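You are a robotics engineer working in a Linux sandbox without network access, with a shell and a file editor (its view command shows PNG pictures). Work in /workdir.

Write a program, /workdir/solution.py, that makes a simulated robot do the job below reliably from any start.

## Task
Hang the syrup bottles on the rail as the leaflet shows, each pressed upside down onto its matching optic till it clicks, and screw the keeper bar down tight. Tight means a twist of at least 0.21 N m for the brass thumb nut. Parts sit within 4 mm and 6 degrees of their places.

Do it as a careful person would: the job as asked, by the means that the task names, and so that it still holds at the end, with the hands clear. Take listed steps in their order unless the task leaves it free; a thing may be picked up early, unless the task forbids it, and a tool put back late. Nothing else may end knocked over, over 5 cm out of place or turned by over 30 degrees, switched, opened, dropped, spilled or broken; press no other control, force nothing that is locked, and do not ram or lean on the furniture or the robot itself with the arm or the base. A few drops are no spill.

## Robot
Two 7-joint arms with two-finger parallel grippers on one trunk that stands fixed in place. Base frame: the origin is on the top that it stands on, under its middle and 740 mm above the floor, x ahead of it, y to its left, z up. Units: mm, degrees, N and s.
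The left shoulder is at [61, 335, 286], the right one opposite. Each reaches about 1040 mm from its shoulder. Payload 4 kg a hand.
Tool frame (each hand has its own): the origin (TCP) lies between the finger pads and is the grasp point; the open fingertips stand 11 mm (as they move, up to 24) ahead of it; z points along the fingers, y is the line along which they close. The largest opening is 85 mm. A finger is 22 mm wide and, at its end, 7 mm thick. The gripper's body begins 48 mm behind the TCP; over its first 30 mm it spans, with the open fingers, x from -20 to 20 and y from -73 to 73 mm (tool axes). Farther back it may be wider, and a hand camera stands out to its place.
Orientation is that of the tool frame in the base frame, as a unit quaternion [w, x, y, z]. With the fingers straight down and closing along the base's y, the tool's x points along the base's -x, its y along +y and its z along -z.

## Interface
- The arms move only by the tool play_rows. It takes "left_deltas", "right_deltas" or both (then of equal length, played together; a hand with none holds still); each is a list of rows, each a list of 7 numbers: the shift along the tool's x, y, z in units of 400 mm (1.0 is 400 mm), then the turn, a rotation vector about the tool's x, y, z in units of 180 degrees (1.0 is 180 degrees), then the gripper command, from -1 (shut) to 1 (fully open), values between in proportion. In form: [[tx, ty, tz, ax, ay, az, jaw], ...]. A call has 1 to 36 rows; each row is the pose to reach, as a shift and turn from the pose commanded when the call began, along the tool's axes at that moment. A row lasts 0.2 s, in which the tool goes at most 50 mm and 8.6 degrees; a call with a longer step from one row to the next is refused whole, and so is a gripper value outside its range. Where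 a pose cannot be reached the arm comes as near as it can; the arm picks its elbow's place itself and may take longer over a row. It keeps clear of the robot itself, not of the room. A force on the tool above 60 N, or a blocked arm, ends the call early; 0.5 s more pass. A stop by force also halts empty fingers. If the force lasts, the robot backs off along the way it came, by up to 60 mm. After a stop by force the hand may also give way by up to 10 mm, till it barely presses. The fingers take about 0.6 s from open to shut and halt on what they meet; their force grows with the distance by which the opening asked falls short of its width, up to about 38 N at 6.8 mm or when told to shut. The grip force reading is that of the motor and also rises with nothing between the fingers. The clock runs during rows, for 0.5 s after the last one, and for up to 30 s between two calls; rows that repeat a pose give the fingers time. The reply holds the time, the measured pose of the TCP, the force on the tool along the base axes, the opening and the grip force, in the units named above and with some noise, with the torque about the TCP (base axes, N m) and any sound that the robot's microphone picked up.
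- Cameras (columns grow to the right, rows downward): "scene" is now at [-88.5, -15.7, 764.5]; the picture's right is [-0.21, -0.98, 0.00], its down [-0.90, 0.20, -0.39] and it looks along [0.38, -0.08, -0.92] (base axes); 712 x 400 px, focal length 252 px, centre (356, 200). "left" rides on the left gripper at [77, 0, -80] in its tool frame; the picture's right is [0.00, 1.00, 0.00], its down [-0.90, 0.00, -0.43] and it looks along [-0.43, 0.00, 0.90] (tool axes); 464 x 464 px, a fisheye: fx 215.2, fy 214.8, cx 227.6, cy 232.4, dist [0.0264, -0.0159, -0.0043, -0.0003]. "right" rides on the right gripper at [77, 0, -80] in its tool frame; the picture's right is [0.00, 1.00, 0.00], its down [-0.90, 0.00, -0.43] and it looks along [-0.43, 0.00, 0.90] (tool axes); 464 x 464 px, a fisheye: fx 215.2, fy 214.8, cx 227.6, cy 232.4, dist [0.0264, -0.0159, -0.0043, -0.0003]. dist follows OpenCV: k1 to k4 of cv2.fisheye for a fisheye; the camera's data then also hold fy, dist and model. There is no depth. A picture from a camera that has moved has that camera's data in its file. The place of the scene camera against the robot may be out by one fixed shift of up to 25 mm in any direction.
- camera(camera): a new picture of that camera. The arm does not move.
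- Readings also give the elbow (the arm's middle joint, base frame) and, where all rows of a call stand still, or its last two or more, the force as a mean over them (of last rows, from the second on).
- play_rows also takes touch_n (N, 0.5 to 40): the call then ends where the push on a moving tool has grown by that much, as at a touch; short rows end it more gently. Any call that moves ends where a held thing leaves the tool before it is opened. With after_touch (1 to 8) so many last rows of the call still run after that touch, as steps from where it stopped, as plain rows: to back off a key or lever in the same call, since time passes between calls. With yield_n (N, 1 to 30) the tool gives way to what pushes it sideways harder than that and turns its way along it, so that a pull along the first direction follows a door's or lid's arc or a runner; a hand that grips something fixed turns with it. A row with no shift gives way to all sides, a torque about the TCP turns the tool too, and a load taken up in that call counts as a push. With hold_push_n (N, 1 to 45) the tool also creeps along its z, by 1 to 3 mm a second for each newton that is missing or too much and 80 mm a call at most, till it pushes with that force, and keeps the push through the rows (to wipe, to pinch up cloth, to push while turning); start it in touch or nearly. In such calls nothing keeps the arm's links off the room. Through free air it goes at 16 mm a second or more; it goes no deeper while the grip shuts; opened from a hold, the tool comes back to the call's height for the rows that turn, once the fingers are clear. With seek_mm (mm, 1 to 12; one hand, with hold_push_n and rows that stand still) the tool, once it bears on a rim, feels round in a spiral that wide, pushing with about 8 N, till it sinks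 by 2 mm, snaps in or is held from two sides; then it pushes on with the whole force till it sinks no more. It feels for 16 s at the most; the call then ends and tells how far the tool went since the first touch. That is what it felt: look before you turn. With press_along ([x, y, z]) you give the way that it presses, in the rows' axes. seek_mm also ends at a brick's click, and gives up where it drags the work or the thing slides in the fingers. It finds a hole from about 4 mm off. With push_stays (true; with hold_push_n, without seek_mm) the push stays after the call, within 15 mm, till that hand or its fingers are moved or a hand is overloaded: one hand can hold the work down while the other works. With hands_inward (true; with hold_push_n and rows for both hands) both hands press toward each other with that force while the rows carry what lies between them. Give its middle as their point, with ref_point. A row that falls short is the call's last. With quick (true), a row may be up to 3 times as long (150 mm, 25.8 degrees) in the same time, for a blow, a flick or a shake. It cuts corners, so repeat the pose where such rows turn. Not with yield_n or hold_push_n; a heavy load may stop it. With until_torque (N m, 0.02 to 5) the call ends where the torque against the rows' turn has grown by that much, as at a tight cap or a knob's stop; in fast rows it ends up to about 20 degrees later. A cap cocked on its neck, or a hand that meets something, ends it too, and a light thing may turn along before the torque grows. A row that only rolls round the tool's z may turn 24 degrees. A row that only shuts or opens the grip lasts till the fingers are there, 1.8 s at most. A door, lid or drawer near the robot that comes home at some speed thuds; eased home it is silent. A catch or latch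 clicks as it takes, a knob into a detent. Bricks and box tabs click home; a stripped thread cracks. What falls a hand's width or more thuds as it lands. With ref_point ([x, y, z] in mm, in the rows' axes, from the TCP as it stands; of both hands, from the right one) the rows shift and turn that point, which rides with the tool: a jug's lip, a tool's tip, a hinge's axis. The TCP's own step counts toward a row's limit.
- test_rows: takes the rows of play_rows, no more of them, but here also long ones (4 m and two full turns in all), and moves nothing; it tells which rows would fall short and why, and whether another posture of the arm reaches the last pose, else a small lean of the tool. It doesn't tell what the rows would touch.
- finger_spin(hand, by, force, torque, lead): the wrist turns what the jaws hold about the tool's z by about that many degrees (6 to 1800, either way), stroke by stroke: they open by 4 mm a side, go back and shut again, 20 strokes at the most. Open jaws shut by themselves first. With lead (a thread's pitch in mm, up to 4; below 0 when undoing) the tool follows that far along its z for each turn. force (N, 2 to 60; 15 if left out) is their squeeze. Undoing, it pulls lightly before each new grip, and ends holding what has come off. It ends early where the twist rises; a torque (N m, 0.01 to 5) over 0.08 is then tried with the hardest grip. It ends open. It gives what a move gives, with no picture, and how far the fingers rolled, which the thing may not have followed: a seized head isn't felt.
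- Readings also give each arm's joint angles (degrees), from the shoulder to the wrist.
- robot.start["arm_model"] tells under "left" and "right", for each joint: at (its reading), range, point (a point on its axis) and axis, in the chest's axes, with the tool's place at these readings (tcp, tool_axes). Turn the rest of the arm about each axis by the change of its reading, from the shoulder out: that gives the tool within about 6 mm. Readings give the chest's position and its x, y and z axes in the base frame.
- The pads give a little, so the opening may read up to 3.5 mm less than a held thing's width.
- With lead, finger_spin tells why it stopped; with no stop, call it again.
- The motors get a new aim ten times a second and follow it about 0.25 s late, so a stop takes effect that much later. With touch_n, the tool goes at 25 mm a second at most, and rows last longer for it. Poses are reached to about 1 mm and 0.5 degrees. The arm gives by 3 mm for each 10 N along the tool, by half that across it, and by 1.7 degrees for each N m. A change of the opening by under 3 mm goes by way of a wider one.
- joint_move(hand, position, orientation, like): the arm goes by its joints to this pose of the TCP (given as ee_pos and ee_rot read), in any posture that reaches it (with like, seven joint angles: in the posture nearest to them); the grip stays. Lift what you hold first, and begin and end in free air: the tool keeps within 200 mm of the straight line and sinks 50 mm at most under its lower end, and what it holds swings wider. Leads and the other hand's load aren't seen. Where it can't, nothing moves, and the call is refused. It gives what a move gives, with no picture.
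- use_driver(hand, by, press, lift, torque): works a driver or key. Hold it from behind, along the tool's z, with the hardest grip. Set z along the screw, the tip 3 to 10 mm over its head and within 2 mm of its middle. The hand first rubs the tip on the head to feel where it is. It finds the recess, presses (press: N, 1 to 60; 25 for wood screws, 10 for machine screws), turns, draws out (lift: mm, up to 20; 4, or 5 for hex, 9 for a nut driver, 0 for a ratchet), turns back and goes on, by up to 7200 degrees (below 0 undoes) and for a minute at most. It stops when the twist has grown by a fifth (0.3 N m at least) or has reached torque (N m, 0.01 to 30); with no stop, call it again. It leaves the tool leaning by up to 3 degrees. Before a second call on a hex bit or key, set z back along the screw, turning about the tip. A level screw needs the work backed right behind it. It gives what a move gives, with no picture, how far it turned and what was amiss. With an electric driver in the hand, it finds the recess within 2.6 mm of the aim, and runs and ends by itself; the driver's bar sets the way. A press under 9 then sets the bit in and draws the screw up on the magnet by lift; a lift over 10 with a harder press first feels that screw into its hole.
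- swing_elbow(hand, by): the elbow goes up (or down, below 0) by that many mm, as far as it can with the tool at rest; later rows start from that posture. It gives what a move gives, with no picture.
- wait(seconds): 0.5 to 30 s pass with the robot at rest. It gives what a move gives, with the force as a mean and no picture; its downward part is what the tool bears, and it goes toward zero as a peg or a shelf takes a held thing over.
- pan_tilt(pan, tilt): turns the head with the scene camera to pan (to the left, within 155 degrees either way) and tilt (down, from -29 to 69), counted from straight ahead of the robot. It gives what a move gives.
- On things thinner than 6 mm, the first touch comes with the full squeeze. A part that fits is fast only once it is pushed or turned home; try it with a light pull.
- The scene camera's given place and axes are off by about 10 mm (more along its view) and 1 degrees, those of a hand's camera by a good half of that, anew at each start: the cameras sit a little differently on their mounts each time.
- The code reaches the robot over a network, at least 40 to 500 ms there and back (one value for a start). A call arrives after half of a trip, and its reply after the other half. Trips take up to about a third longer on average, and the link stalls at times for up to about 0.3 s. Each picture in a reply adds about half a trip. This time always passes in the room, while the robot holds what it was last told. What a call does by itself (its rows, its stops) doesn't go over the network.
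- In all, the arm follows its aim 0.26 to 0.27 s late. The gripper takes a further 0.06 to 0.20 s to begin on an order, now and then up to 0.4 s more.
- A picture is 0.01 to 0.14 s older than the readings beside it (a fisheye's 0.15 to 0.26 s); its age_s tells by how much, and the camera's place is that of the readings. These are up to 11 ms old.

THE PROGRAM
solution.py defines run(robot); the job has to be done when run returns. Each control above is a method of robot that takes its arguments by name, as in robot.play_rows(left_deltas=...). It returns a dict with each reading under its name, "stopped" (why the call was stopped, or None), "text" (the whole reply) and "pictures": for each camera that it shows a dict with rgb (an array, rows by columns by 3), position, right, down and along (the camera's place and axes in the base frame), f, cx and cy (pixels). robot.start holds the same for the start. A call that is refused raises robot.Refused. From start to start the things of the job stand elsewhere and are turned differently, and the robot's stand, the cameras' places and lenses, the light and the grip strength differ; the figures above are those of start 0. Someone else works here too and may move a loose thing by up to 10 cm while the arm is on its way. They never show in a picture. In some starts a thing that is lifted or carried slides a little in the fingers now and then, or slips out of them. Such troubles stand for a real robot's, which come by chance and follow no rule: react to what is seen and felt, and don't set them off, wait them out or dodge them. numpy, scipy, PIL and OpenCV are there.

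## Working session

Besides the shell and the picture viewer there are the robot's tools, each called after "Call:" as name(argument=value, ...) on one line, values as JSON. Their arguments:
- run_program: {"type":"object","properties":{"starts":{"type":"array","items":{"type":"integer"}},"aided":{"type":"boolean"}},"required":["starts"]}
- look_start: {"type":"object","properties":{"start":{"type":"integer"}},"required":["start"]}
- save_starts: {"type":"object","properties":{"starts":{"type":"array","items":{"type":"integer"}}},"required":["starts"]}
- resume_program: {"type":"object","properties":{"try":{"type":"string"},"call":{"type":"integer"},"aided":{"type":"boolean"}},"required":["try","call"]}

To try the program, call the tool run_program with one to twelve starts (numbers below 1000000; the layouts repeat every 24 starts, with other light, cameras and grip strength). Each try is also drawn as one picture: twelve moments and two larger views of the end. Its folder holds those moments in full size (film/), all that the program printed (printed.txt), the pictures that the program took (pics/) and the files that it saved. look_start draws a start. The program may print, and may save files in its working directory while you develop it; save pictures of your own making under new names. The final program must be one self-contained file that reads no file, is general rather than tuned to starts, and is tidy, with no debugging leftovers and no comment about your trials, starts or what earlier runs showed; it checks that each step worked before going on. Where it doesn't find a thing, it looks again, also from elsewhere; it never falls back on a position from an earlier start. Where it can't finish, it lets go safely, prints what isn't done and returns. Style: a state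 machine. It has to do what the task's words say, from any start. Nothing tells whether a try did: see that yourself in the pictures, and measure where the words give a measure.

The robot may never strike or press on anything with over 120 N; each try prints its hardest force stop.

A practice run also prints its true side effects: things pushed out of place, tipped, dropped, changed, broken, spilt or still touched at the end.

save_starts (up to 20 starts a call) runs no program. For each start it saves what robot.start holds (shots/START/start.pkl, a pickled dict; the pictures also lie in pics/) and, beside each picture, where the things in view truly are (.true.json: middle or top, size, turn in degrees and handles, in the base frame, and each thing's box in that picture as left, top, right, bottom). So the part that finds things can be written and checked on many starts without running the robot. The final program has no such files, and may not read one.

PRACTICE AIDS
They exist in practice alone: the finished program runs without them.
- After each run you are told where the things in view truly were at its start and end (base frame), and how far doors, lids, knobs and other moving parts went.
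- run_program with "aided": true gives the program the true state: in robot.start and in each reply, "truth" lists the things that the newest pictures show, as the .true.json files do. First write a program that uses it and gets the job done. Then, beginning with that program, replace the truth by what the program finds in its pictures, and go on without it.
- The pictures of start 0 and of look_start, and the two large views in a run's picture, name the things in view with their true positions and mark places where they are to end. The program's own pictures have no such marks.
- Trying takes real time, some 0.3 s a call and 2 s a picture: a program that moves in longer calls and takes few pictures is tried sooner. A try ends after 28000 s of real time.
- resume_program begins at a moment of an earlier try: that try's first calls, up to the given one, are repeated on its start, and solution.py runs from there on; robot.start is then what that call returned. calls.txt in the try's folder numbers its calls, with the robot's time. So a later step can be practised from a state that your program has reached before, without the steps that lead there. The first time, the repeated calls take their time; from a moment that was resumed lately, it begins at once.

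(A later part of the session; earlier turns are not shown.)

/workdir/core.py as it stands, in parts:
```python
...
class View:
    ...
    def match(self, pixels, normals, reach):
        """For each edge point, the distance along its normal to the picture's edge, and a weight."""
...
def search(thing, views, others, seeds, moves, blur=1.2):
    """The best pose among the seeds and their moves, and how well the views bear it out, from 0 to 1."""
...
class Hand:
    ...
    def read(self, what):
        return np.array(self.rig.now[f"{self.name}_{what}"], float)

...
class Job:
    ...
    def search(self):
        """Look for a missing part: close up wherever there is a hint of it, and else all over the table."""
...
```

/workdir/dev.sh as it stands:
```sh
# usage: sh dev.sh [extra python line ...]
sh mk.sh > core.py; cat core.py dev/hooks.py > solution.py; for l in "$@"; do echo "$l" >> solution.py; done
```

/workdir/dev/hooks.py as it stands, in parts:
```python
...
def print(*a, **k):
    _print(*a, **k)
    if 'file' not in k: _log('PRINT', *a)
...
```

```bash
cd /workdir && cat src/f_plan.py; sed -n 60,125p src/m_rig.py
```

```text
def robot_body():
    """The robot's own fixed parts: the mast between the arms, and the arms' columns."""
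    foot = make_solid(((-135, 64), (-33, 33), (0, 128)), ((-215, -45), (-90, 90), (690, 840)),
                      lathes=[([(53, 0), (53, 58)], (-8, 0))])
    pole = make_solid(((-38, 38), (-23, 23), (0, 660)))
    column = make_solid(lathes=[([(48, 0), (48, 205)], (0, 0))])
    return [Thing("robot", foot, np.eye(4)), Thing("robot", pole, pose((0, 0, 100), turn(EY, -14.5))),
            Thing("robot", column, upright(61, 335)), Thing("robot", column, upright(61, -335))]


class Space:
    """The free space for one arm, with its fingers and its load as they are or will be."""

    def __init__(self, arm, obstacles, other_balls, wall, openings, load=None):
        self.arm, self.obstacles, self.other, self.wall = arm, obstacles, other_balls, wall
        self.hand_balls = np.unique(np.vstack([tool_balls(opening) for opening in openings]), axis=0)
        if load is not None:
            kind, in_hand = load
            balls = LOAD_BALLS[kind]
            self.hand_balls = np.vstack([self.hand_balls, np.column_stack([apply(in_hand, balls[:, :3]), balls[:, 3]])])

    def _gaps(self, centres, radii, cap):
        flat, r = centres.reshape(-1, 3), np.tile(radii, len(centres))
        low, high = (np.ascontiguousarray(flat.T) + side * (r + cap) for side in (-1, 1))
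        gap = np.minimum(flat[:, 2], flat[:, 0] - self.wall) - r

        def within(hull):
            return np.flatnonzero(((high > hull.min(0)[:, None]) & (low < hull.max(0)[:, None])).all(0))

        for thing in self.obstacles:
            near = within(apply(thing.at, thing.shape.corners))
            if len(near):
                gap[near] = np.minimum(gap[near], thing.shape.distance(apply(inverse(thing.at), flat[near])) - r[near])
        for balls in np.array_split(self.other, [7, 15]):
            near = within(np.vstack([balls[:, :3] - balls[:, 3:], balls[:, :3] + balls[:, 3:]]))
            if len(near):
                gap[near] = np.minimum(gap[near], (cdist(flat[near], balls[:, :3]) - balls[:, 3]).min(1) - r[near])
        return np.minimum(gap.reshape(centres.shape[:2]).min(1), cap)

    def _column_gaps(self, centres, radii):
        offset = centres - self.arm.shoulder
        offset[..., 2] = np.maximum(offset[..., 2], 0)
        return (norm(offset) - radii - 48).min(1)

    def hand_gap(self, tools, cap=40.0):
        """The least gap of the hand and its load, for each tool pose."""
        centres, radii = apply(tools, self.hand_balls[:, :3]), self.hand_balls[:, 3]
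        return np.minimum(self._gaps(centres, radii, cap), self._column_gaps(centres, radii))

    def gap(self, q, cap=40.0):
        """The least gap of the whole arm, for each posture."""
        tools, links = self.arm.links(q)
        radii = self.arm.LINK_RADII
        gap = np.minimum(self.hand_gap(tools, cap), self._gaps(links[:, 2:], radii[2:], cap))
        gap = np.minimum(gap, self._column_gaps(links[:, 10:], radii[10:] - 8))
        own = apply(inverse(tools), links[:, :8]).reshape(-1, 3)
        apart = (cdist(own, self.hand_balls[:, :3]) - self.hand_balls[:, 3]).min(1).reshape(-1, 8) - (radii[:8] - 8)
        return np.minimum(gap, apart.min(1))

    def route(self, start, goal, rng, stand=None):
        """Joint waypoints from start to goal, or None. Given the stand, the tool keeps low over its table."""
        def margins(q):
            return np.column_stack([self.gap(q), inset(stand, self.arm.forward(q)[0][:, :3, 3]) if stand else 0 * q[:, 0]])

        ends, wanted = np.array([start, goal]), np.array([22.0, 90.0 if stand else -1.0])
        at_ends = margins(ends) - [2, 8]

        def passable(a, b):
            share = np.linspace(0, 1, int(np.abs(b - a) @ [10, 12, 8, 8, 4, 5, 2] / 45) + 2)[:, None]
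            for q in (a + (b - a) * share[2::4], a + (b - a) * share):
                away = np.maximum(np.abs(q[:, None] - ends).max(2) - 8, 0)[..., None]
                if len(q) and (margins(q) < np.minimum((at_ends + away * [0.6, 1.0]).min(1), wanted)).any():
                    return False
            return True

        def risk(a, b):
            q = a[..., None, :] + (b - a)[..., None, :] * np.linspace(0, 1, 7)[:, None]
            points = self.arm.forward(q.reshape(-1, 7))[0][:, :3, 3].reshape(*q.shape[:-1], 3)
            weight = 1 + points[..., 2] / 100 + 3 * ramp(inset(stand, points), 220, 80)
            lengths = norm(np.diff(points, axis=-2)) + norm(b - a)[..., None] / 5
            return (lengths * (weight[..., 1:] + weight[..., :-1])).sum(-1)

        limits = self.arm.limits + [6, -6]
        path = [start, goal] if passable(start, goal) else connect(start, goal, limits, passable, rng)
        return improved(path, risk, limits, passable, rng) if path and stand else path


def connect(start, goal, limits, passable, rng, tries=500):
    """A way between two postures, from two random trees that grow toward each other; None if they do not meet."""
    low = np.maximum(np.minimum(start, goal) - 45, limits[:, 0])
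    high = np.minimum(np.maximum(start, goal) + 45, limits[:, 1])
    trees = [[[start]], [[goal]]]

    def grow(tree, toward, stride):
        branch = tree[norm((np.array([branch[-1] for branch in tree]) - toward) * [1, 1, 1, 1, 0.5, 0.6, 0.3]).argmin()]
        step = toward - branch[-1]
        new = branch[-1] + step * min(1, stride / (np.abs(step).max() + 1e-9))
        if not passable(branch[-1], new):
            return False
        tree.append([*branch, new])
        return True

    for attempt in range(tries):
        one, other = trees[attempt % 2], trees[1 - attempt % 2]
        if grow(one, rng.uniform(low, high), rng.uniform(15, 60)) and grow(other, one[-1][-1], 360):
            return shortened(shortened(trees[0][-1] + trees[1][-1][-2::-1], passable)[::-1], passable)[::-1]
    return None


def shortened(path, passable):
    """A way with its corners cut."""
    path = [p for a, b in zip(path, path[1:]) for p in (a, (a + b) / 2)] + path[-1:]
    kept = [0]
    while kept[-1] < len(path) - 1:
        i = kept[-1]
        kept.append(next(j for j in range(len(path) - 1, i, -1) if j == i + 1 or passable(path[i], path[j])))
    return [path[i] for i in kept]


def improved(path, cost, limits, passable, rng, sweeps=30):
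    """A way whose corners have been nudged so that it costs less."""
    pieces = [np.linspace(a, b, int(norm(b - a) / 60) + 2)[:-1] for a, b in zip(path, path[1:])]
    path = np.vstack([*pieces, path[-1]])
    for size, i in itertools.product(np.geomspace(20, 3, sweeps), range(1, len(path) - 1)):
        before, after = path[i - 1], path[i + 1]
        trials = path[i] + rng.uniform(0, 0.6, (60, 1)) * ((before + after) / 2 - path[i])
        trials = np.vstack([path[i], np.clip(trials + rng.normal(0, size, (60, 7)) * rng.random((60, 1)), *limits.T)])
        costs = cost(before, trials) + cost(trials, after)
        better = np.argsort(costs)[:(costs < costs[0]).sum()]
        for trial in trials[better[::len(better) // 4 + 1]]:
            if passable(before, trial) and passable(trial, after):
                path[i] = trial
                break
    return list(path)


def rate_strokes(space, stations):
    """Rate straight strokes of the tool through the stations, each an array with one pose for each candidate.

    The work is done at the first station, and the stroke is entered at the second. Returns three arrays,
    over the postures that can do it: the candidate, the merit, and the posture at the entry.
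    """
    arm, alive = space.arm, np.arange(len(stations[0]))
    for tools in stations:
        alive = alive[space.hand_gap(tools[alive], cap=1.0) > 0] if len(alive) else alive
    first, index = arm.postures(stations[0][alive]) if len(alive) else (np.zeros((0, 7)), alive)
    index, merit, entry = alive[index], np.full(len(first), 100.0), first
    for number, tools in enumerate(stations):
        if not len(index):
            return index, merit, entry
        q, reached = arm.follow(tools[index], first, rounds=6)
        ease = np.min([arm.room(q) - 3, np.abs(q[:, 5]) - 10, q[:, 3] - 16], axis=0)
        keep = np.flatnonzero(reached & (ease > 0) & (np.abs(q - first).max(1) < 50))
        gap = space.gap(q[keep], cap=12.0) if len(keep) else np.zeros(0)
        keep, gap = keep[gap > 0], gap[gap > 0]
        entry = q if number == 1 else entry
        first, entry, index = first[keep], entry[keep], index[keep]
        merit = np.min([merit[keep], 2 * np.minimum(ease[keep], 15), 18 + gap], axis=0)
    if len(index):
        elbow = arm.forward(first)[1][:, 3, 2]
        merit = merit - np.maximum(0, 560 - elbow) / 15 - np.maximum(0, np.abs(first[:, 2]) - 100) / 10
    return index, merit, entry

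    def step(self, change, pace=25.0, rest=0, **options):
        """Move straight by change (a pose in the tool's frame), pace mm a row."""
        way = untwist(change)
        count = int(np.clip(max(norm(way[:3]) / pace, norm(way[3:]) / min(7.0, pace / 2)) + 1, 1, 36 - rest))
        return self.play(np.r_[np.arange(1, count + 1) / count, np.ones(rest)][:, None] * way, **options)

    def shift(self, by, **options):
        return self.step(pose(np.asarray(by, float) @ self.tool[:3, :3]), **options)

    def move(self, goal, **options):
        """Move through free air to a pose."""
        stopped = self.step(inverse(self.tool) @ goal, **options)
        if stopped:
            raise Setback(f"the {self.name} hand was stopped: {stopped}")

    def home_in(self, goal, drop, askew):
        """Sink by stages to a pose from drop mm over it, taking out at each stage what the arm has missed."""
        for left in (drop, 0.66 * drop, 0.33 * drop, 0, 0, 0, 0):
            miss = untwist(inverse(self.tool) @ shifted(goal, left * EZ))
            if left == 0 and norm((self.tool - goal)[:2, 3]) < 0.3 and norm(miss[:3]) < 1 and norm(miss[3:]) < askew:
                return
            self.move(shifted(goal, left * EZ), pace=10, rest=1, touch_n=10)

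    def open_to(self, opening):
        if opening != self.opening:
            self.opening = opening
            self.step(np.eye(4), rest=1)

    def press(self, force, down, path=AT_REST, **options):
        """Push along down with this force, while the tool goes through the shifts of path (base axes)."""
        axes = self.tool[:3, :3]
        return self.play(np.hstack([path @ axes, 0 * path]), hold_push_n=force, press_along=(down @ axes).tolist(), **options)

    def spin(self, way, torque, most):
        """Turn a nut on (way 1) or off (-1), by most mm of its thread. Returns how far it went, and why it stopped."""
        gone, stopped = 0.0, None
        while not stopped and gone < most:
            by = float(np.clip(360 * (most - gone) / THREAD_PITCH, 90, 1800))
            reply = self.rig.call("finger_spin", hand=self.name, by=way * by, lead=way * THREAD_PITCH, torque=torque)
            gone, stopped = gone + max(abs(reply.get("fingers rolled", 0)), 30) / 360 * THREAD_PITCH, reply["stopped"]
        self.opening = 0 if self.read("finger_force") > 5 else self.width
        return gone, stopped or ""

    def swing(self, goal, depth=0):
        """Go straight through joint space, in stretches short enough to leave the arm no choice."""
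        start, width = self.joints, self.width
        count = int((np.abs(goal - start) / [45, 35, 45, 45, 60, 45, 100]).max()) + 1
        for i in range(1, count + 1):
            q = start + (goal - start) * i / count
            tool = self.arm.forward(q)[0][0]
            try:
                reply = self.rig.call("joint_move", hand=self.name, position=tool[:3, 3].tolist(), like=q.tolist(),
                                      orientation=np.roll(Rotation.from_matrix(tool[:3, :3]).as_quat(), 1).tolist())
            except Refusal:
                if depth == 2:
                    raise
                self.swing((self.joints + q) / 2, depth + 1)
                self.swing(q, depth + 1)
                continue
            if reply["stopped"]:
                raise Setback(f"the {self.name} arm was stopped: {reply['stopped']}")
            if self.opening == 0 and not self.grips(width):
                raise Setback(f"the {self.name} hand's load has shifted")
```

Call:
resume_program(try="024_start84", call=205, aided=true)

```text
start 84: the program ran to its end; ended at 442 s after 1 calls; force stops 0; side effects: hang optic green is still touched; picture: runs/027_start84/film.png
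truly, at the start (base frame, mm): rail bracket middle [363.0, -426.0, 21.0], turned -90.0 degrees; red optic middle [354.0, -646.0, 52.0], turned -89.0 degrees; rail bracket middle [335.0, -218.0, 21.0], turned -121.0 degrees; yellow optic middle [161.0, -559.0, 52.0], turned 167.0 degrees; rail bracket middle [290.0, -303.0, 21.0], turned -39.0 degrees; green optic middle [376.0, -536.0, 52.0], turned -136.0 degrees; spacer sleeve middle [350.0, -43.0, 23.0], turned 138.0 degrees; spacer sleeve middle [176.0, 100.0, 23.0], turned 125.0 degrees; keeper bar middle [424.0, -236.0, 16.0], turned 90.0 degrees; red syrup bottle middle [390.0, 118.0, 75.0], turned -90.0 degrees; yellow syrup bottle middle [297.0, 70.0, 75.0], turned -74.0 degrees; green syrup bottle middle [189.0, -6.0, 75.0], turned -96.0 degrees; brass thumb nut middle [323.0, -113.0, 9.0], turned -38.0 degrees; brass thumb nut middle [40.0, 132.0, 9.0], turned 173.0 degrees
truly, at the end (base frame, mm): rail bracket middle [157.0, -357.0, 78.0], turned 90.0 degrees; red optic middle [193.0, -354.0, 83.0], turned 89.0 degrees; rail bracket middle [157.0, -152.0, 67.0], turned 90.0 degrees; yellow optic middle [161.0, -559.0, 52.0], turned 167.0 degrees; rail bracket middle [157.0, -241.0, 67.0], turned 90.0 degrees; green optic middle [241.0, -398.0, 69.0], turned 22.0 degrees; spacer sleeve middle [350.0, -43.0, 23.0], turned 138.0 degrees; spacer sleeve middle [176.0, 100.0, 23.0], turned 125.0 degrees; keeper bar middle [424.0, -236.0, 16.0], turned 90.0 degrees; red syrup bottle middle [390.0, 118.0, 75.0], turned -90.0 degrees; yellow syrup bottle middle [297.0, 70.0, 75.0], turned -74.0 degrees; green syrup bottle middle [189.0, -6.0, 75.0], turned -96.0 degrees; brass thumb nut middle [323.0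, -113.0, 9.0], turned -38.0 degrees; brass thumb nut middle [40.0, 132.0, 9.0], turned 173.0 degrees; leaflet middle [-76.0, -628.0, 133.0], turned 79.0 degrees
{'right_ee_pos': [262.5, -404.3, 115.8], 'right_ee_rot': [-0.088, 0.384, 0.904, -0.168], 'right_ft_force': [6.4, 4.2, -2.0], 'right_wrist_torque': [0.25, -0.57, -0.3], 'right_gripper_width': 33.9, 'right_finger_force': 22.4, 'right_joint angles': [-49.8, 44.7, -74.3, 130.5, 49.3, 73.1, 75.0], 'right_elbow': [242.8, -560.4, 586.8]}
{'name': 'rail bracket', 'centre': [157.0, -357.0, 78.0], 'size': [34.0, 37.0, 42.0], 'yaw': 90.0, 'tilt': 31, 'foot_top_z': [51.0, 105.0]}
{'name': 'red optic', 'centre': [193.0, -354.0, 83.0], 'size': [45.0, 61.0, 103.0], 'yaw': 89.0, 'tilt': 31, 'foot_top_z': [26.0, 141.0]}
{'name': 'rail bracket', 'centre': [157.0, -152.0, 67.0], 'size': [34.0, 37.0, 42.0], 'yaw': 90.0, 'tilt': 1, 'foot_top_z': [46.0, 88.0]}
{'name': 'yellow optic', 'centre': [161.0, -559.0, 52.0], 'size': [45.0, 61.0, 103.0], 'yaw': 167.0, 'tilt': 0, 'foot_top_z': [0.0, 103.0]}
{'name': 'rail bracket', 'centre': [157.0, -241.0, 67.0], 'size': [34.0, 37.0, 42.0], 'yaw': 90.0, 'tilt': 1, 'foot_top_z': [46.0, 88.0]}
{'name': 'green optic', 'centre': [241.0, -398.0, 69.0], 'size': [45.0, 61.0, 103.0], 'yaw': 22.0, 'tilt': 21, 'foot_top_z': [8.0, 131.0]}
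```

```bash
cd /workdir && sh dev.sh; cat src/k_scene.py src/g_grasp.py src/d_parts.py
```

```text
class Slot:
    """A place on the stand, and the part that sits there."""

    def __init__(self, kind, y, colour=None):
        self.kind, self.y, self.colour, self.part = kind, y, colour, None

    def __str__(self):
        side = "left" if self.y > 0 else "right" if self.y < 0 else "middle"
        return self.kind if self.kind == "bar" else f"{self.colour or side} {self.kind}"


class Scene:
    """What is known of the table: the stand and its slots, the other fixed things, and the parts."""

    def __init__(self):
        self.stand, self.slots = None, []
        self.fixtures, self.parts = robot_body(), []

    def set_stand(self, stand, order):
        """Take in the stand, with its slots in the leaflet's order."""
        self.stand = stand
        self.fixtures.append(stand)
        self.slots = ([Slot("bracket", y) for y in order.values()]
                      + [Slot(kind, y, colour) for kind in ("optic", "bottle") for colour, y in order.items()]
                      + [Slot("sleeve", -POST_Y), Slot("sleeve", POST_Y), Slot("bar", 0.0)]
                      + [Slot("nut", -POST_Y), Slot("nut", POST_Y)])

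    @property
    def things(self):
        return self.fixtures + self.parts

    @property
    def loose(self):
        return without(self.parts, *[slot.part for slot in self.slots])

    @property
    def wall(self):
        return self.stand.at[0, 3] + TABLE_BACK if self.stand else -200.0

    @property
    def next_slots(self):
        """The empty slots of the first step that is not done."""
        empty = [slot for slot in self.slots if slot.part is None]
        return [slot for slot in empty if slot.kind == empty[0].kind]

    def around(self, part=None):
        """The things that no hand holds, but for this part."""
        return [thing for thing in without(self.things, part) if not thing.hand]

    def seat(self, slot, hung=False):
        return self.stand.at @ seat(slot.kind, slot.y, hung)

    def slots_for(self, part):
        return [slot for slot in self.next_slots if (slot.kind, slot.colour) == (part.kind, part.colour)]

    def slot_under(self, part):
        """The empty slot on whose seat a loose part stands, if any."""
        for slot in self.slots_for(part):
            off = (part.at - self.seat(slot, hung=True))[:3, 3]
            if norm(off[:2]) < 8 and -5 < off[2] < OVERLAP[part.kind] + 5:
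                return slot
        return None

    def support(self, slot):
        """The thing that bears the slot's part."""
        below = {"optic": "bracket", "bottle": "optic"}.get(slot.kind)
        return next((other.part for other in self.slots if (other.kind, other.y) == (below, slot.y)), self.stand)

    @property
    def free_ground(self):
        """The cells of the ground grid on which a part can stand and be seen."""
        free = inset(self.stand, GROUND) > 0
        for leaflet in (t for t in self.fixtures if t.kind == "leaflet"):
            x, y, _ = np.moveaxis(apply(inverse(upright(*leaflet.at[:2, 3], 0, yaw_of(leaflet.at))), GROUND), -1, 0)
            free &= (x > 0) | (np.abs(y) > 215 - 0.4 * x)
        return free
def grip(centre, heading, lean, ahead):
    """A tool pose in a part's frame.

    The camera's side faces heading; lean tips the wrist toward that side (below zero) or away from it;
    the point centre lies so far ahead of the TCP.
    """
    r = turn(EZ, heading) @ turn(EY, -lean) @ np.diag([1.0, -1, -1])
    return pose(np.array(centre, float) - ahead * r[:, 2], r)


class Grasp:
    """One way to hold a part: its width between the fingers, and tool poses that hold it so, each with a cost."""

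    def __init__(self, width, spare, grips, seats=True):
        self.width, self.opening, self.seats = width, width + spare, seats
        self.grips, self.costs = (np.array(column, float) for column in zip(*grips))


def sine(degrees):
    return float(np.sin(np.radians(degrees)))


def steps(half, step):
    return range(-half, half + 1, step)


GRASPS = {
    "bracket": [
        Grasp(36.3, 18, [(grip((0, 0, 30), h, lean, 10), abs(lean) / 6) for h in (90, -90) for lean in steps(60, 10)]),
        Grasp(33.6, 18, [(grip((11 * sine(90 - lean), 0, 15 + 10 * abs(sine(lean))), h, sign * lean, fingertip(33.6)),
                          4 + abs(lean) / 6 + sign) for h, sign in ((180, 1), (0, -1)) for lean in steps(70, 10)])],
    "optic": [
        Grasp(41.4, 18, [(grip((0, 0, 58), h + turned, lean, 5), abs(lean) / 8 + abs(turned) / 5 + extra)
                         for h, extra in ((180, 0), (0, 2)) for turned in steps(30, 10) for lean in steps(60, 15)
                         if abs(turned) + abs(lean) / 2 < 33]),
        Grasp(41.4, 18, [(grip((0, 0, 58), h + turned, lean, 5), abs(lean) / 8 + abs(turned) / 8)
                         for h in (180, 0) for turned in (-45, -25, 25, 45) for lean in steps(60, 15)], seats=False)],
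    "bottle": [
        Grasp(48.8, 24, [(grip((0, 0, z), 180 + turned, lean, 3), (90 - lean) / 5 + abs(turned) / 8 + (z - 66) / 6)
                         for z in (66, 84) for turned in steps(50, 10) for lean in (88, 82, 76)]),
        Grasp(26.2, 22, [(grip((0, 0, 139), h, lean, 10), abs(lean) / 5)
                         for h in range(0, 360, 30) for lean in steps(60, 20)], seats=False)],
    "sleeve": [
        Grasp(21.4, 22, [(grip((0, 0, 32), h, lean, 10), abs(lean) / 5)
                         for h in range(0, 360, 30) for lean in steps(45, 15)])],
    "nut": [
        Grasp(31.5, 20, [(grip((0, 0, 3), h, 0, fingertip(31.5)), 0) for h in range(0, 360, 15)]),
        Grasp(31.5, 20, [(grip((0, 0, 3 + 11 * abs(sine(lean))), h, lean, fingertip(31.5)), abs(lean) / 5)
                         for h in range(0, 360, 30) for lean in (-35, -20, 20, 35)], seats=False)],
    "bar": [
        Grasp(30.0, 22, [(grip((0, y, 1 + 11 * abs(sine(lean))), h, lean, fingertip(30)), 6 * (y == 0) + abs(lean) / 2)
                         for h in (90, -90) for y in (0, 44 * sine(h)) for lean in (-15, 0, 15)])],
}
# A finer choice of grips, for a small part that stands in a corner.
CRAMPED = {kind: Grasp(width, 16, [(grip((0, 0, low + 11 * abs(sine(lean))), h, lean, fingertip(width)) @ pose(aside * EX),
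                                    abs(lean) / 5 + abs(aside) / 2) for h in range(0, 360, 15) for lean in steps(60, 10)
                                   for aside in (-4, 0, 4)], seats=False)
           for kind, width, low in (("nut", 31.5, 3), ("sleeve", 21.4, 22))}
# For a fallen part: the heights along its axis at which it is held, and the leans toward its top, to stand it up.
RIGHTING = {"bracket": ((21,), range(30, 61, 5)), "optic": ((94,), range(10, 81, 10)), "bottle": ((66, 84, 48), (2, 8, 14)),
            "sleeve": ((27, 20), range(30, 61, 5)), "nut": ((16,), range(30, 61, 5))}
# The turns about its upright axis that leave a part as it was, and how far it sinks onto its seat.
SYMMETRIES = {"sleeve": range(0, 360, 30), "nut": range(0, 360, 15), "bar": (0, 180)}
OVERLAP = {"bracket": SLOT_TOP, "optic": HOOK_UNDERSIDE - TONGUE_END, "bottle": CORK_TOP - COLLAR_TOP,
           "sleeve": STUD_TOP - POST_TOP, "bar": STUD_TOP - POST_TOP - SLEEVE_HEIGHT,
           "nut": STUD_TOP - POST_TOP - SLEEVE_HEIGHT - BAR_THICKNESS}
BACK, LIFT, HOVER = 60.0, 45.0, 22.0


def is_fallen(part):
    return part.kind != "bar" and part.at[2, 2] < 0.9


def is_tipped(part):
    return part.kind == "bar" and abs(part.at[2, 0]) > 0.24


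def levelled(bar):
    """A bar's pose with its roll taken out."""
    along, across = bar.at[:3, 1], unit(np.cross(bar.at[:3, 1], EZ))
    return pose(bar.middle, np.column_stack([across, along, np.cross(across, along)])) @ pose(-bar.shape.middle)


def astride(bar):
    """The open hand astride the middle of a bar that leans on its rest."""
    frame = inverse(bar.at) @ levelled(bar)
    return Grasp(30.0, 22, [(frame @ grip((0, 0, 1 + 11 * abs(sine(lean))), h, lean, fingertip(30)), abs(lean) / 2)
                            for h in (90, -90) for lean in steps(30, 15)], seats=False)


def is_overturned(part):
    return part.at[2, 2] < -0.7


def pinches(part):
    """Where the fingers can close on a fallen part: a level line, the width, and the height along its axis."""
    x, y, z = part.at[:3, :3].T
    across = y if is_overturned(part) else unit(np.cross(EZ, z))
    faces = [(line * np.copysign(1, line @ across), width, 21) for line, width in ((x, 36.3), (y, 33.6), (z, BRACKET_TOP))]
    options = {"bracket": sorted(faces, key=lambda face: -face[0] @ across),
               "optic": [(across, 17.0, 94), (across, 41.4, 31), (across, 41.4, 58)],
               "bottle": [(across, 48.8, height) for height in (66, 30, 90)] + [(across, 26.2, 136)],
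               "sleeve": [(across, 21.4, 22), (z, SLEEVE_HEIGHT, 22)],
               "nut": [(across, 31.2, 10), (z, NUT_HEIGHT, 9)]}[part.kind]
    return [option for option in options if abs(option[0][2]) < 0.7]


def from_above(part, line, width, height, lean, depth=16.0):
    """Two grips on a fallen part that close along a level line, with the fingertips at most depth past its axis."""
    ahead = unit(np.cross(line, EZ))
    frame = pose(apply(part.at, height * EZ), np.column_stack([ahead, line, np.cross(ahead, line)]))
    depth = min(depth, (frame[2, 3] - part.shape.lowest(part.at) - 1.5 - 11 * abs(sine(lean))) / sine(90 - lean))
    return [inverse(part.at) @ frame @ grip((0, 0, 0), h, sign * lean, fingertip(width) - depth)
            for h, sign in ((0, -1), (180, 1))]


def righting(part):
    """Grips on a fallen part for a quarter turn about the fingers' line, and the ways it then stands or lies."""
    (across, width, _), (heights, leans) = pinches(part)[0], RIGHTING[part.kind]
    rolls, lies, grips = [0], [np.eye(4)], []
    if is_overturned(part):
        rolls, heights = range(0, 360, 30 if part.kind == "nut" else 180), [2 * part.shape.middle[2] - heights[0]]
        lies = [part.shape.resting(LYING @ turn(EZ, roll)) for roll in rolls]
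    for line, height, lean in itertools.product(turn(EZ, rolls) @ across, heights, leans):
        under = 15.6 if is_overturned(part) else height - COLLAR_TOP * (part.kind == "optic")
        depth = min((under - 1.5 - 11 * sine(90 - lean)) / sine(lean), 16)
        cost = abs(lean - np.mean(leans)) / 5 + abs(height - heights[0]) / 6
        grips += [(tool, cost) for tool in from_above(part, line, width, height, lean, depth)]
    return Grasp(width, 20, grips, seats=False), lies


def moving(part):
    """Ways to hold a fallen part, so as to lay it down elsewhere."""
    for line, width, height in pinches(part):
        balls = tool_balls(width + 12)
        grips = [(tool, abs(lean) / 6 + (16 - depth) / 2) for lean in steps(50, 10) for depth in (16, 8, 3)
                 for tool in from_above(part, line, width, height, lean, depth)
                 if (part.shape.distance(apply(tool, balls[:, :3])) > balls[:, 3] - 2.5).all()]
        if grips:
            yield Grasp(width, 12, grips, seats=False)


def holds(part):
    """All ways to take hold of a part as it stands or lies."""
    return list(moving(part)) if is_fallen(part) else GRASPS[part.kind] + [CRAMPED.get(part.kind)] * (part.kind in CRAMPED)


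def seat(kind, y, hung=False):
    """Where a part is put, in the stand's frame, or where it hangs once it is let go."""
    bracket_z = RAIL_TOP - SLOT_TOP
    optic_z = bracket_z + BRACKET_TOP - HOOK_UNDERSIDE
    bar_z = POST_TOP + SLEEVE_HEIGHT
    sagging = pose(SAG_CENTRE, turn(EY, SAG)) @ pose(np.negative(SAG_CENTRE))
    return {"bracket": upright(RAIL_X - SLOT_X, y, bracket_z),
            "optic": (sagging if hung else np.eye(4)) @ upright(OPTIC_X, y, optic_z),
            "bottle": sagging @ pose((OPTIC_X, y, optic_z + COLLAR_TOP + BOTTLE_HEIGHT), turn(EX, 180)),
            "sleeve": upright(POST_X, y, POST_TOP),
            "bar": upright(POST_X, 0, bar_z),
            "nut": upright(POST_X, y, bar_z + BAR_THICKNESS)}[kind]
# Every part's frame has x toward the stand's front, y along the rail and z up, as the part stands on the table.
PITCH = 88.0
RAIL_X, RAIL_TOP = -29.0, 80.4
PLATE_X, PLATE_Y, PLATE_TOP = 58.3, 184.7, 8.3
POST_X, POST_Y, POST_TOP, STUD_TOP = 20.7, 155.0, 209.0, 275.0
SLOT_X, SLOT_TOP, POCKET_X, BRACKET_TOP = -7.3, 34.3, 8.2, 42.0
TONGUE_X, TONGUE_END, HOOK_UNDERSIDE, COLLAR_TOP, CORK_TOP = -34.4, 43.8, 67.6, 80.4, 103.0
BOTTLE_HEIGHT, SLEEVE_HEIGHT, BAR_THICKNESS, NUT_HEIGHT = 150.0, 45.0, 8.0, 18.0
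OPTIC_X, SAG, SAG_CENTRE = 21.0, 3.0, (13.0, 0.0, 72.0)
THREAD_PITCH, THREAD_LENGTH = 1.25, 7.5
LABEL_ARC = 80.5
TABLE_BACK, TABLE_FRONT, TABLE_SIDE = -390.0, 295.0, 650.0


def rectangle(shape, x, y, z):
    """A flat rectangle's edges; one of x, y and z is a number, the other two are ranges."""
    spans = [np.atleast_1d(v) for v in (x, y, z)]
    a, b, c, d = (tuple(p) for p in itertools.product(*spans))
    shape.loop(a, b, d, c)


def make_stand():
    s = Shape(4.0)
    s.box((-PLATE_X, PLATE_X), (-PLATE_Y, PLATE_Y), (0, PLATE_TOP), edges="")
    rectangle(s, (-PLATE_X, PLATE_X), (-PLATE_Y, PLATE_Y), PLATE_TOP)
    s.box((RAIL_X - 4.4, RAIL_X + 4.4), (-140, 140), (40.7, RAIL_TOP))
    for side in (1, -1):
        at = (POST_X, POST_Y * side)
        s.box((RAIL_X - 8, RAIL_X + 8), (124 * side, 140 * side), (PLATE_TOP, 40.7), edges="")
        s.lathe([(10, 8), (10, POST_TOP)], at)
        s.spacing = 2.0
        s.lathe([(4, POST_TOP), (4, STUD_TOP)], at)
        s.ring(10, POST_TOP, at)
        s.ring(4, STUD_TOP, at)
        s.spacing = 4.0
    s.spacing = 2.0
    for y in (-PITCH, 0, PITCH):
        rectangle(s, (39, 55.2), (y - 30.6, y + 30.6), PLATE_TOP)
        s.box((39, 55.2), (y - 30.6, y + 30.6), (0, PLATE_TOP + 0.2), edges="")
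        rectangle(s, RAIL_X + 4.4, (y - 17, y + 17), (45.3, 75.2))
        s.paint("vivid", [42, 52], [y - 27, y + 27], [PLATE_TOP])
        s.paint("vivid", [RAIL_X + 4.4], [y - 10, y + 10], [52, 68])
        s.paint("plain", [28, 47], [y - 44, y + 44], [PLATE_TOP])
        for side in (-20.7, 20.7):
            s.lathe([(4, RAIL_TOP), (1.7, 88.5)], (RAIL_X, y + side))
    return s


def make_bracket():
    s, width = Shape(2.0), (-16.8, 16.8)
    back, front, slot = -18.7, 17.6, (SLOT_X - 5.45, SLOT_X + 5.45)
    for x, low in (((back, slot[0]), 0), ((slot[1], front), 0), ((back, front), SLOT_TOP)):
        s.box(x, width, (low, BRACKET_TOP), edges="")
    side = [(back, 0), (back, BRACKET_TOP), (front, BRACKET_TOP), (front, 0),
            (slot[1], 0), (slot[1], SLOT_TOP), (slot[0], SLOT_TOP), (slot[0], 0)]
    for y in width:
        s.loop(*[(x, y, z) for x, z in side])
    for x, z in side:
        s.line((x, width[0], z), (x, width[1], z))
    rectangle(s, (POCKET_X - 4.5, POCKET_X + 4.5), (-10.5, 10.5), BRACKET_TOP)
    s.paint("dark", [POCKET_X - 1, POCKET_X + 1], [-6, 0, 6], [BRACKET_TOP])
    s.paint("grey", [-13, -5], [-11, 0, 11], [BRACKET_TOP])
    s.paint("grey", [back, front], [-9, 9], [12, 30])
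    s.paint("grey", [7], width, [12, 30])
    s.paint("grey", [7], [-11, 0, 11], [0])
    return s


def make_optic():
    s, width = Shape(2.0), (-9.9, 9.9)
    s.lathe([(22, 0), (22, 12)], outline=False)
    s.lathe([(9.2, 22.8), (20.7, 33.5), (20.7, 47)])
    s.lathe([(19.5, 47), (19.5, 66.3)], outline=False)
    s.lathe([(20.7, 66.3), (20.7, COLLAR_TOP)])
    s.lathe([(8.5, COLLAR_TOP), (8.5, 99), (7.3, CORK_TOP)])
    for radius, z in ((20.7, 47), (20.7, 66.3), (20.7, COLLAR_TOP), (8.5, COLLAR_TOP), (7.3, CORK_TOP)):
        s.ring(radius, z)
    back, inner, top = TONGUE_X - 3.9, TONGUE_X + 3.9, 76.7
    s.box((back, -15), width, (HOOK_UNDERSIDE, top), edges="")
    s.box((back, inner), width, (TONGUE_END, top), edges="")
    side = [(-18, top), (back, top), (back, TONGUE_END), (inner, TONGUE_END), (inner, HOOK_UNDERSIDE),
            (-18, HOOK_UNDERSIDE)]
    for y in width:
        for (x0, z0), (x1, z1) in zip(side, side[1:]):
            s.line((x0, y, z0), (x1, y, z1))
    for x, z in side[1:4]:
        s.line((x, width[0], z), (x, width[1], z))
    s.paint_round("own", 16, [COLLAR_TOP], range(0, 360, 45))
    s.paint_round("own", 20.7, [40, 73], range(0, 360, 45))
    s.paint("own", [-35, -30, -25], [-6, 6], [top])
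    s.paint("own", [back], [-5, 5], [52, 68])
    s.paint("own", [TONGUE_X], width, [52, 68])
    return s


def make_bottle():
    s = Shape(3.0)
    s.lathe([(24.4, 2), (24.4, 96), (21.8, 107), (14.5, 121)])
    s.ring(24, 1.5)
    s.spacing = 2.0
    s.lathe([(13.1, 121), (13.1, BOTTLE_HEIGHT)])
    for radius, z in ((13.1, 122.5), (13.1, BOTTLE_HEIGHT), (10, BOTTLE_HEIGHT)):
        s.ring(radius, z)
    for z in (21.3, 80.5):
        s.ring(24.4, z, arc=(-LABEL_ARC, LABEL_ARC))
    for a in np.radians([-LABEL_ARC, LABEL_ARC]):
        s.line(*[(24.4 * np.cos(a), 24.4 * np.sin(a), z) for z in (21.3, 80.5)])
    s.paint_round("own", 24.4, [10, 88])
    s.paint_round("own", 19.2, [112])
    s.paint_round("dark", 13.1, [130, 142], range(0, 360, 45))
    return s


def make_tube(steps, bores, tone):
    """A tube; steps lists (radius, foot, top) upward, and bores holds the hole's radius at both ends."""
    s = Shape(1.5)
    for radius, foot, top in steps:
        s.lathe([(radius, foot), (radius, top)])
        s.ring(radius, foot)
        s.ring(radius, top)
    s.paint_round(tone, radius, np.linspace(foot, top, 5)[1::2], range(0, 360, 60))
    for radius, bore, z in zip((steps[0][0], steps[-1][0]), bores, (0, steps[-1][2])):
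        s.ring(bore, z)
        s.paint_round(tone, (radius + bore) / 2, [z], range(0, 360, 45))
        s.paint("bore", [-0.7, 0.7], [-0.7, 0.7], [z])
    return s


def make_bar():
    s = Shape(8.0)
    s.box((-15, 15), (-172, 172), (0, BAR_THICKNESS), edges="y")
    s.spacing = 1.5
    for side in (-1, 1):
        rectangle(s, (-15, 15), 172 * side, (0, BAR_THICKNESS))
        for z in (0, BAR_THICKNESS):
            s.ring(5, z, (0, POST_Y * side))
    s.paint("blue", [-9, 9], [-167, *range(-135, 136, 30), 167], [BAR_THICKNESS])
    return s


def make_rest():
    s = Shape(3.0)
    for y in (-110, 110):
        s.box((-30, 30), (y - 6, y + 6), (0, 12))
        s.paint("white", [-24, -12, 0, 12, 24], [y], [12])
        s.paint("dull", [-39, -35, 35, 39], [y], [12])
    s.box((-8, 8), (-104, 104), (0, 3), edges="")
    return s


def make_leaflet():
    """The board's own plane: x out of its face, y along its foot, z up its slope."""
    s = Shape(6.0)
    s.box((-30, 0), (-210, 210), (0, 300), edges="")
    rectangle(s, 0, (-210, 210), (0, 300))
    rectangle(s, 0, (8.6, 193.2), (15, 74))
    rectangle(s, 0, (30, 170), (26.2, 41.5))
    s.paint("grey", [0], [-190, -30, 120, 190], [8, 120, 170])
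    s.paint("vivid", [0], [56, 101, 146], [20, 48])
    return s


def make_solid(*boxes, lathes=()):
    s = Shape()
    for box in boxes:
        s.box(*box, edges="")
    for profile, at in lathes:
        s.lathe(profile, at, outline=False)
    return s


SHAPES = {"stand": make_stand(), "bracket": make_bracket(), "optic": make_optic(), "bottle": make_bottle(),
          "sleeve": make_tube([(10.7, 0, SLEEVE_HEIGHT)], (4.8, 4.8), "steel"),
          "nut": make_tube([(11, 0, 4), (15.6, 4, NUT_HEIGHT)], (5, 3.7), "brass"),
          "bar": make_bar(), "rest": make_rest(), "leaflet": make_leaflet()}

# The ways in which a part can lie on the table, other than upright.
LYING, OVERTURNED = turn(EY, 90), turn(EY, 180)
LIES = {kind: [SHAPES[kind].resting(rotation) for rotation in rotations] for kind, rotations in {
    "bracket": [*LYING @ turn(EZ, [0, 90, 180, 270]), OVERTURNED],
    "optic": LYING @ turn(EZ, [0, 55, -55, 107, -107]),
    "bottle": [LYING], "sleeve": [LYING], "nut": [LYING, OVERTURNED], "bar": []}.items()}

# Balls (x, y, z, radius) that hold a carried part.
LOAD_BALLS = {kind: np.array(balls, float) for kind, balls in {
    "bracket": [(x, y, z, 13) for x in (-8, 8) for y in (-7, 7) for z in (10, 32)],
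    "optic": [(0, 0, 16, 24), (0, 0, 42, 23), (0, 0, 68, 24), (0, 0, 94, 11), (-31, 0, 68, 13), (-34, 0, 52, 12)],
    "bottle": [(0, 0, z, 27) for z in (18, 45, 72, 98)] + [(0, 0, 137, 16)],
    "sleeve": [(0, 0, z, 13) for z in (9, 23, 36)],
    "nut": [(0, 0, 9, 17)],
    "bar": [(0, y, 4, 17) for y in range(-160, 161, 20)]}.items()}
```

```bash
cd /workdir && python3 - <<'EOF'
import glob,re
for f in sorted(glob.glob('runs/0*/log.txt')):
    L=open(f).read().split('\n'); st=None; ap=None; n0=0; n=0; seen=False; out=[]
    for l in L:
        m=re.search(r'#(\d+)',l); n=int(m[1]) if m else n
        if re.match(r'[a-z_]+ #',l):
            if l.startswith('approach'): ap=re.sub(r'.*wall=\S+ | z .*','',l); seen=False
            if l.startswith('grasp'): n0=n
            if not l.startswith('recover'): st=l.split()[0]
        if 'TEST DROP' in l: seen=True
        if l.startswith('PRINT Trouble') and not seen and re.search('left the tool|shifted|slid|no longer',l):
            seen=True; out.append(f'   {ap:45s} {st:8s} +{n-n0} {"LEFT" if "left the tool" in l else l[15:60]}')
    if out: print(f, L[-2][:50]); print('\n'.join(out))
EOF
```

```text
runs/021_start70/log.txt    find_part yellow bottle 0.32 [195.4 -44.8  76. 
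   yellow bottle left yellow bottle [1.8 3.9]    carry    +5 LEFT
runs/021_start71/log.txt    find_part green bottle 0.40 [ 329.1 -137.4   76
   green bottle left green bottle [-0.6  3.5]    align    +9 the fingers no longer hold the green bottle.
runs/022_start12/log.txt PRINT Not done: green optic, yellow optic, red opt
   bracket right None                            set_down +6 the bracket has slid in the fingers.
runs/022_start22/log.txt PRINT Not done: bar, right nut, left nut.
   sleeve left right sleeve                      align    +7 the sleeve has slid in the fingers.
runs/022_start4/log.txt PRINT Not done: bar, right nut, left nut.
   bar right bar                                 retry    +25 the bar has slid in the fingers.
runs/023_start72/log.txt PRINT Done: the bottles hang, and both nuts are ti
   sleeve right left sleeve                      carry    +3 LEFT
runs/023_start74/log.txt PRINT Not done: left sleeve, bar, right nut, left 
   sleeve left left sleeve                       align    +6 the sleeve has slid in the fingers.
runs/023_start75/log.txt PRINT Not done: left bracket, green optic, yellow 
   bracket right middle bracket                  align    +8 the bracket has slid in the fingers.
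   bracket left left bracket                     carry    +4 LEFT
   bracket left left bracket                     carry    +5 LEFT
runs/023_start76/log.txt PRINT Not done: right nut, left nut.
   nut right right nut                           carry    +24 LEFT
runs/024_start80/log.txt PRINT Done: the bottles hang, and both nuts are ti
   green optic right green optic                 carry    +2 the right hand's load has shifted.
   yellow optic right None                       carry    +3 LEFT
runs/024_start84/log.txt PRINT Not done: red optic, green bottle, yellow bo
   green optic right green optic                 carry    +2 the right hand's load has shifted.
   red bottle left red bottle                    retry    +27 the red bottle has slid in the fingers.
```

```bash
cd /workdir && cat dev/p5.py dev/p4.py dev/p3.py; grep -n "class Thing" -A32 src/b_shape.py; cat dev/ed.py
```

```text
# offline carries: how the load travels
from dev.p2 import *
from multiprocessing import Pool
def play(s):
    d=pickle.load(open(f'shots/{s}/start.pkl','rb')); S=scene(s); A={h:Arm(h,d) for h in HANDS}; P=Planner(S,A); out=[]; rng=np.random.default_rng(0)
    while S.next_slots and len(out)<30:
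        slots=S.next_slots; parts=[p for p in S.loose if p.kind==slots[0].kind]
        for p in parts:
            if is_tipped(p): p.at=levelled(p)
        leg=P.next_leg(slots,parts)
        if leg is None: out.append('FAIL'); break
        p,h=leg.part,leg.hand; arm=A[h]
        i,m,q=P.strokes(h,p,leg.grasp,(p.at@leg.grip)[None],LIFT,True)
        i2,m2,q2=P.strokes(h,p,leg.grasp,P.aims(leg)@leg.grip,leg.rise,True)
        q0=q[((3*effort(q[:,None],q2)-m2).min(1)-m).argmin()]; q=q2[np.argsort(3*effort(q0,q2)-m2)]
        o=HANDS[h=='left']; sp=Space(arm,S.around(p),A[o].balls(PARKED[o],85),S.wall,[leg.grasp.width],(p.kind,inverse(leg.grip))); r=[]
        for st in (S.stand,):
            t0=time.process_time(); path=None
            for g in q[:4]:
                path=sp.route(q0,g,rng,st)
                if path: break
            if not path: r.append('none %.0fs'%(time.process_time()-t0)); continue
            Q=np.vstack([np.linspace(a,b,30) for a,b in zip(path,path[1:])]); X=apply(arm.forward(Q)[0],apply(inverse(leg.grip),p.shape.middle)[None])[:,0]
            L=norm(np.diff(X,axis=0))
            r.append('n%d in%4.0f z%4.0f zmean%4.0f len%5.0f %.0fs'%(len(path),inset(S.stand,X).min(),X[:,2].max(),L@X[1:,2]/L.sum(),L.sum(),time.process_time()-t0))
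        out.append(f"{s} {p.kind:8}{h[0]}{'*' if leg.slot else '~'} from {inset(S.stand,p.middle):4.0f} "+' | '.join(r)); p.at=leg.goal
        if leg.slot: leg.slot.part=p
    return '\n'.join(out)
if __name__=='__main__':
    with Pool(2) as p:
        for l in p.imap(play,map(int,sys.argv[1:])): print(l,flush=True)
from dev.ld import *
import sys
def state(run,n):
    d=pickle.load(open(f'runs/{run}/state_{n}.pkl','rb')); S=Scene()
    T=[Thing(k,SHAPES[k],at,c) for k,at,c in d['things']]
    S.set_stand(T[0],{'green':88.0,'yellow':0.0,'red':-88.0})
    S.fixtures+=[t for t in T if t.kind in('leaflet','rest')]; S.parts=[t for t in T if t.kind not in('stand','leaflet','rest')]
    keys={(k,y):i for k,y,_,i in d['slots']}; S.slots=[s for s in S.slots if (s.kind,s.y) in keys]
    for s in S.slots: s.part=None if keys[s.kind,s.y] is None else S.parts[keys[s.kind,s.y]]
    st=pickle.load(open(f'shots/{int(run.split("start")[1])%24}/start.pkl','rb'))
    return S,Planner(S,{h:Arm(h,st) for h in HANDS})
if __name__=='__main__':
    S,P=state('022_start13',495)
    for t in S.things[4:]: print(t,t.middle.round(),end='; ')
    p=[p for p in S.loose if p.kind=='bottle'][0]; print()
    for g in [righting(p)[0],*moving(p)]:
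        print(g.width,len(g.grips),{h:(m>NO_WAY).sum() for (h,_),m in P.rate(p,[g]).items()}, 'hand gaps',P.space('left',g.opening,p).hand_gap(p.at@g.grips).max())
    print(P.spots(p,p.middle))
    print({k[0]:m.max() for k,m in P.places(S.next_slots[0],p).items()})
# dropped parts: can the planner bring them home?   seed count kinds...
from dev.p6 import *
def desc(leg,part):
    z=leg.goal[:3,2]; return f"{'' if leg.part is part else leg.part.kind[:3]}{leg.hand[0].upper()}{'*' if leg.slot else '~'}{z[2]:+.0f}"
def setup(kind,seed):
    rng=np.random.default_rng(seed); s=int(rng.choice([0,1,2,3,5,6,7,8,10,11,15,20]))
    d=pickle.load(open(f'shots/{s}/start.pkl','rb')); S=scene(s); P=Planner(S,{h:Arm(h,d) for h in HANDS})
    for p in S.parts:
        if is_tipped(p): p.at=levelled(p)
    while S.next_slots[0].kind!=kind or len(S.next_slots)>1:
        sl=S.next_slots[-1]; sl.part=[p for p in S.loose if (p.kind,p.colour)==(sl.kind,sl.colour)][0]; sl.part.at=S.seat(sl,True)
    part=[p for p in S.loose if p.kind==kind][0]; k=rng.integers(len(LIES[kind])+1); lie=[np.eye(4),*LIES[kind]][k]
    a,b=part.middle*[1,1,0],S.seat(S.next_slots[0])[:3,3]*[1,1,0]
    while True:
        xy=a+(b-a)*rng.uniform(0,1)+rng.normal(0,50,3)*[1,1,0]
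        part.at=upright(*xy[:2],float(floor_at(xy,S.things)),rng.uniform(0,360))@shifted(lie,-apply(lie,part.shape.middle)*[1,1,0])
        gap=load_gaps(part,part.at,S.around(part)).min()
        pts=apply(part.at,part.shape.points[::5]); ok=clearance(S.around(part),pts).min()>-.5
        if ok and inset(S.stand,xy)>20: return s,S,P,part,k,gap
def trial(a):
    kind,seed=a; s,S,P,part,k,gap=setup(kind,seed)
    t0=time.process_time(); out=[]; m0=part.middle
    while len(out)<7:
        leg=nxt(P,S)
        if leg is None: out.append('FAIL'); break
        out.append(desc(leg,part)); leg.part.at=leg.goal
        if leg.slot or (leg.part is part and not is_fallen(part)): break
    return f"{kind} seed {seed} lay {s} lie {k} {apply(inverse(S.stand.at),m0)[:2].round()} gap {gap:.0f} {' '.join(out)} {time.process_time()-t0:.0f}s"
if __name__=='__main__':
    a,n=int(sys.argv[1]),int(sys.argv[2])
    with Pool(2) as p:
        for l in p.imap(trial,[(k,a+i) for k in sys.argv[3:] for i in range(n)]): print(l,flush=True)
def sub(f,a,b,n=1):
    f='src/'+f+'.py' if '/' not in f else f
    s=open(f).read(); assert s.count(a)>=1,(f,a); open(f,'w').write(s.replace(a,b) if n==0 else s.replace(a,b,n))
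def cut(f,a,b,new):
    f='src/'+f+'.py' if '/' not in f else f
    s=open(f).read(); i=s.index(a); j=s.index(b,i) if b else len(s); open(f,'w').write(s[:i]+new+s[j:])
```

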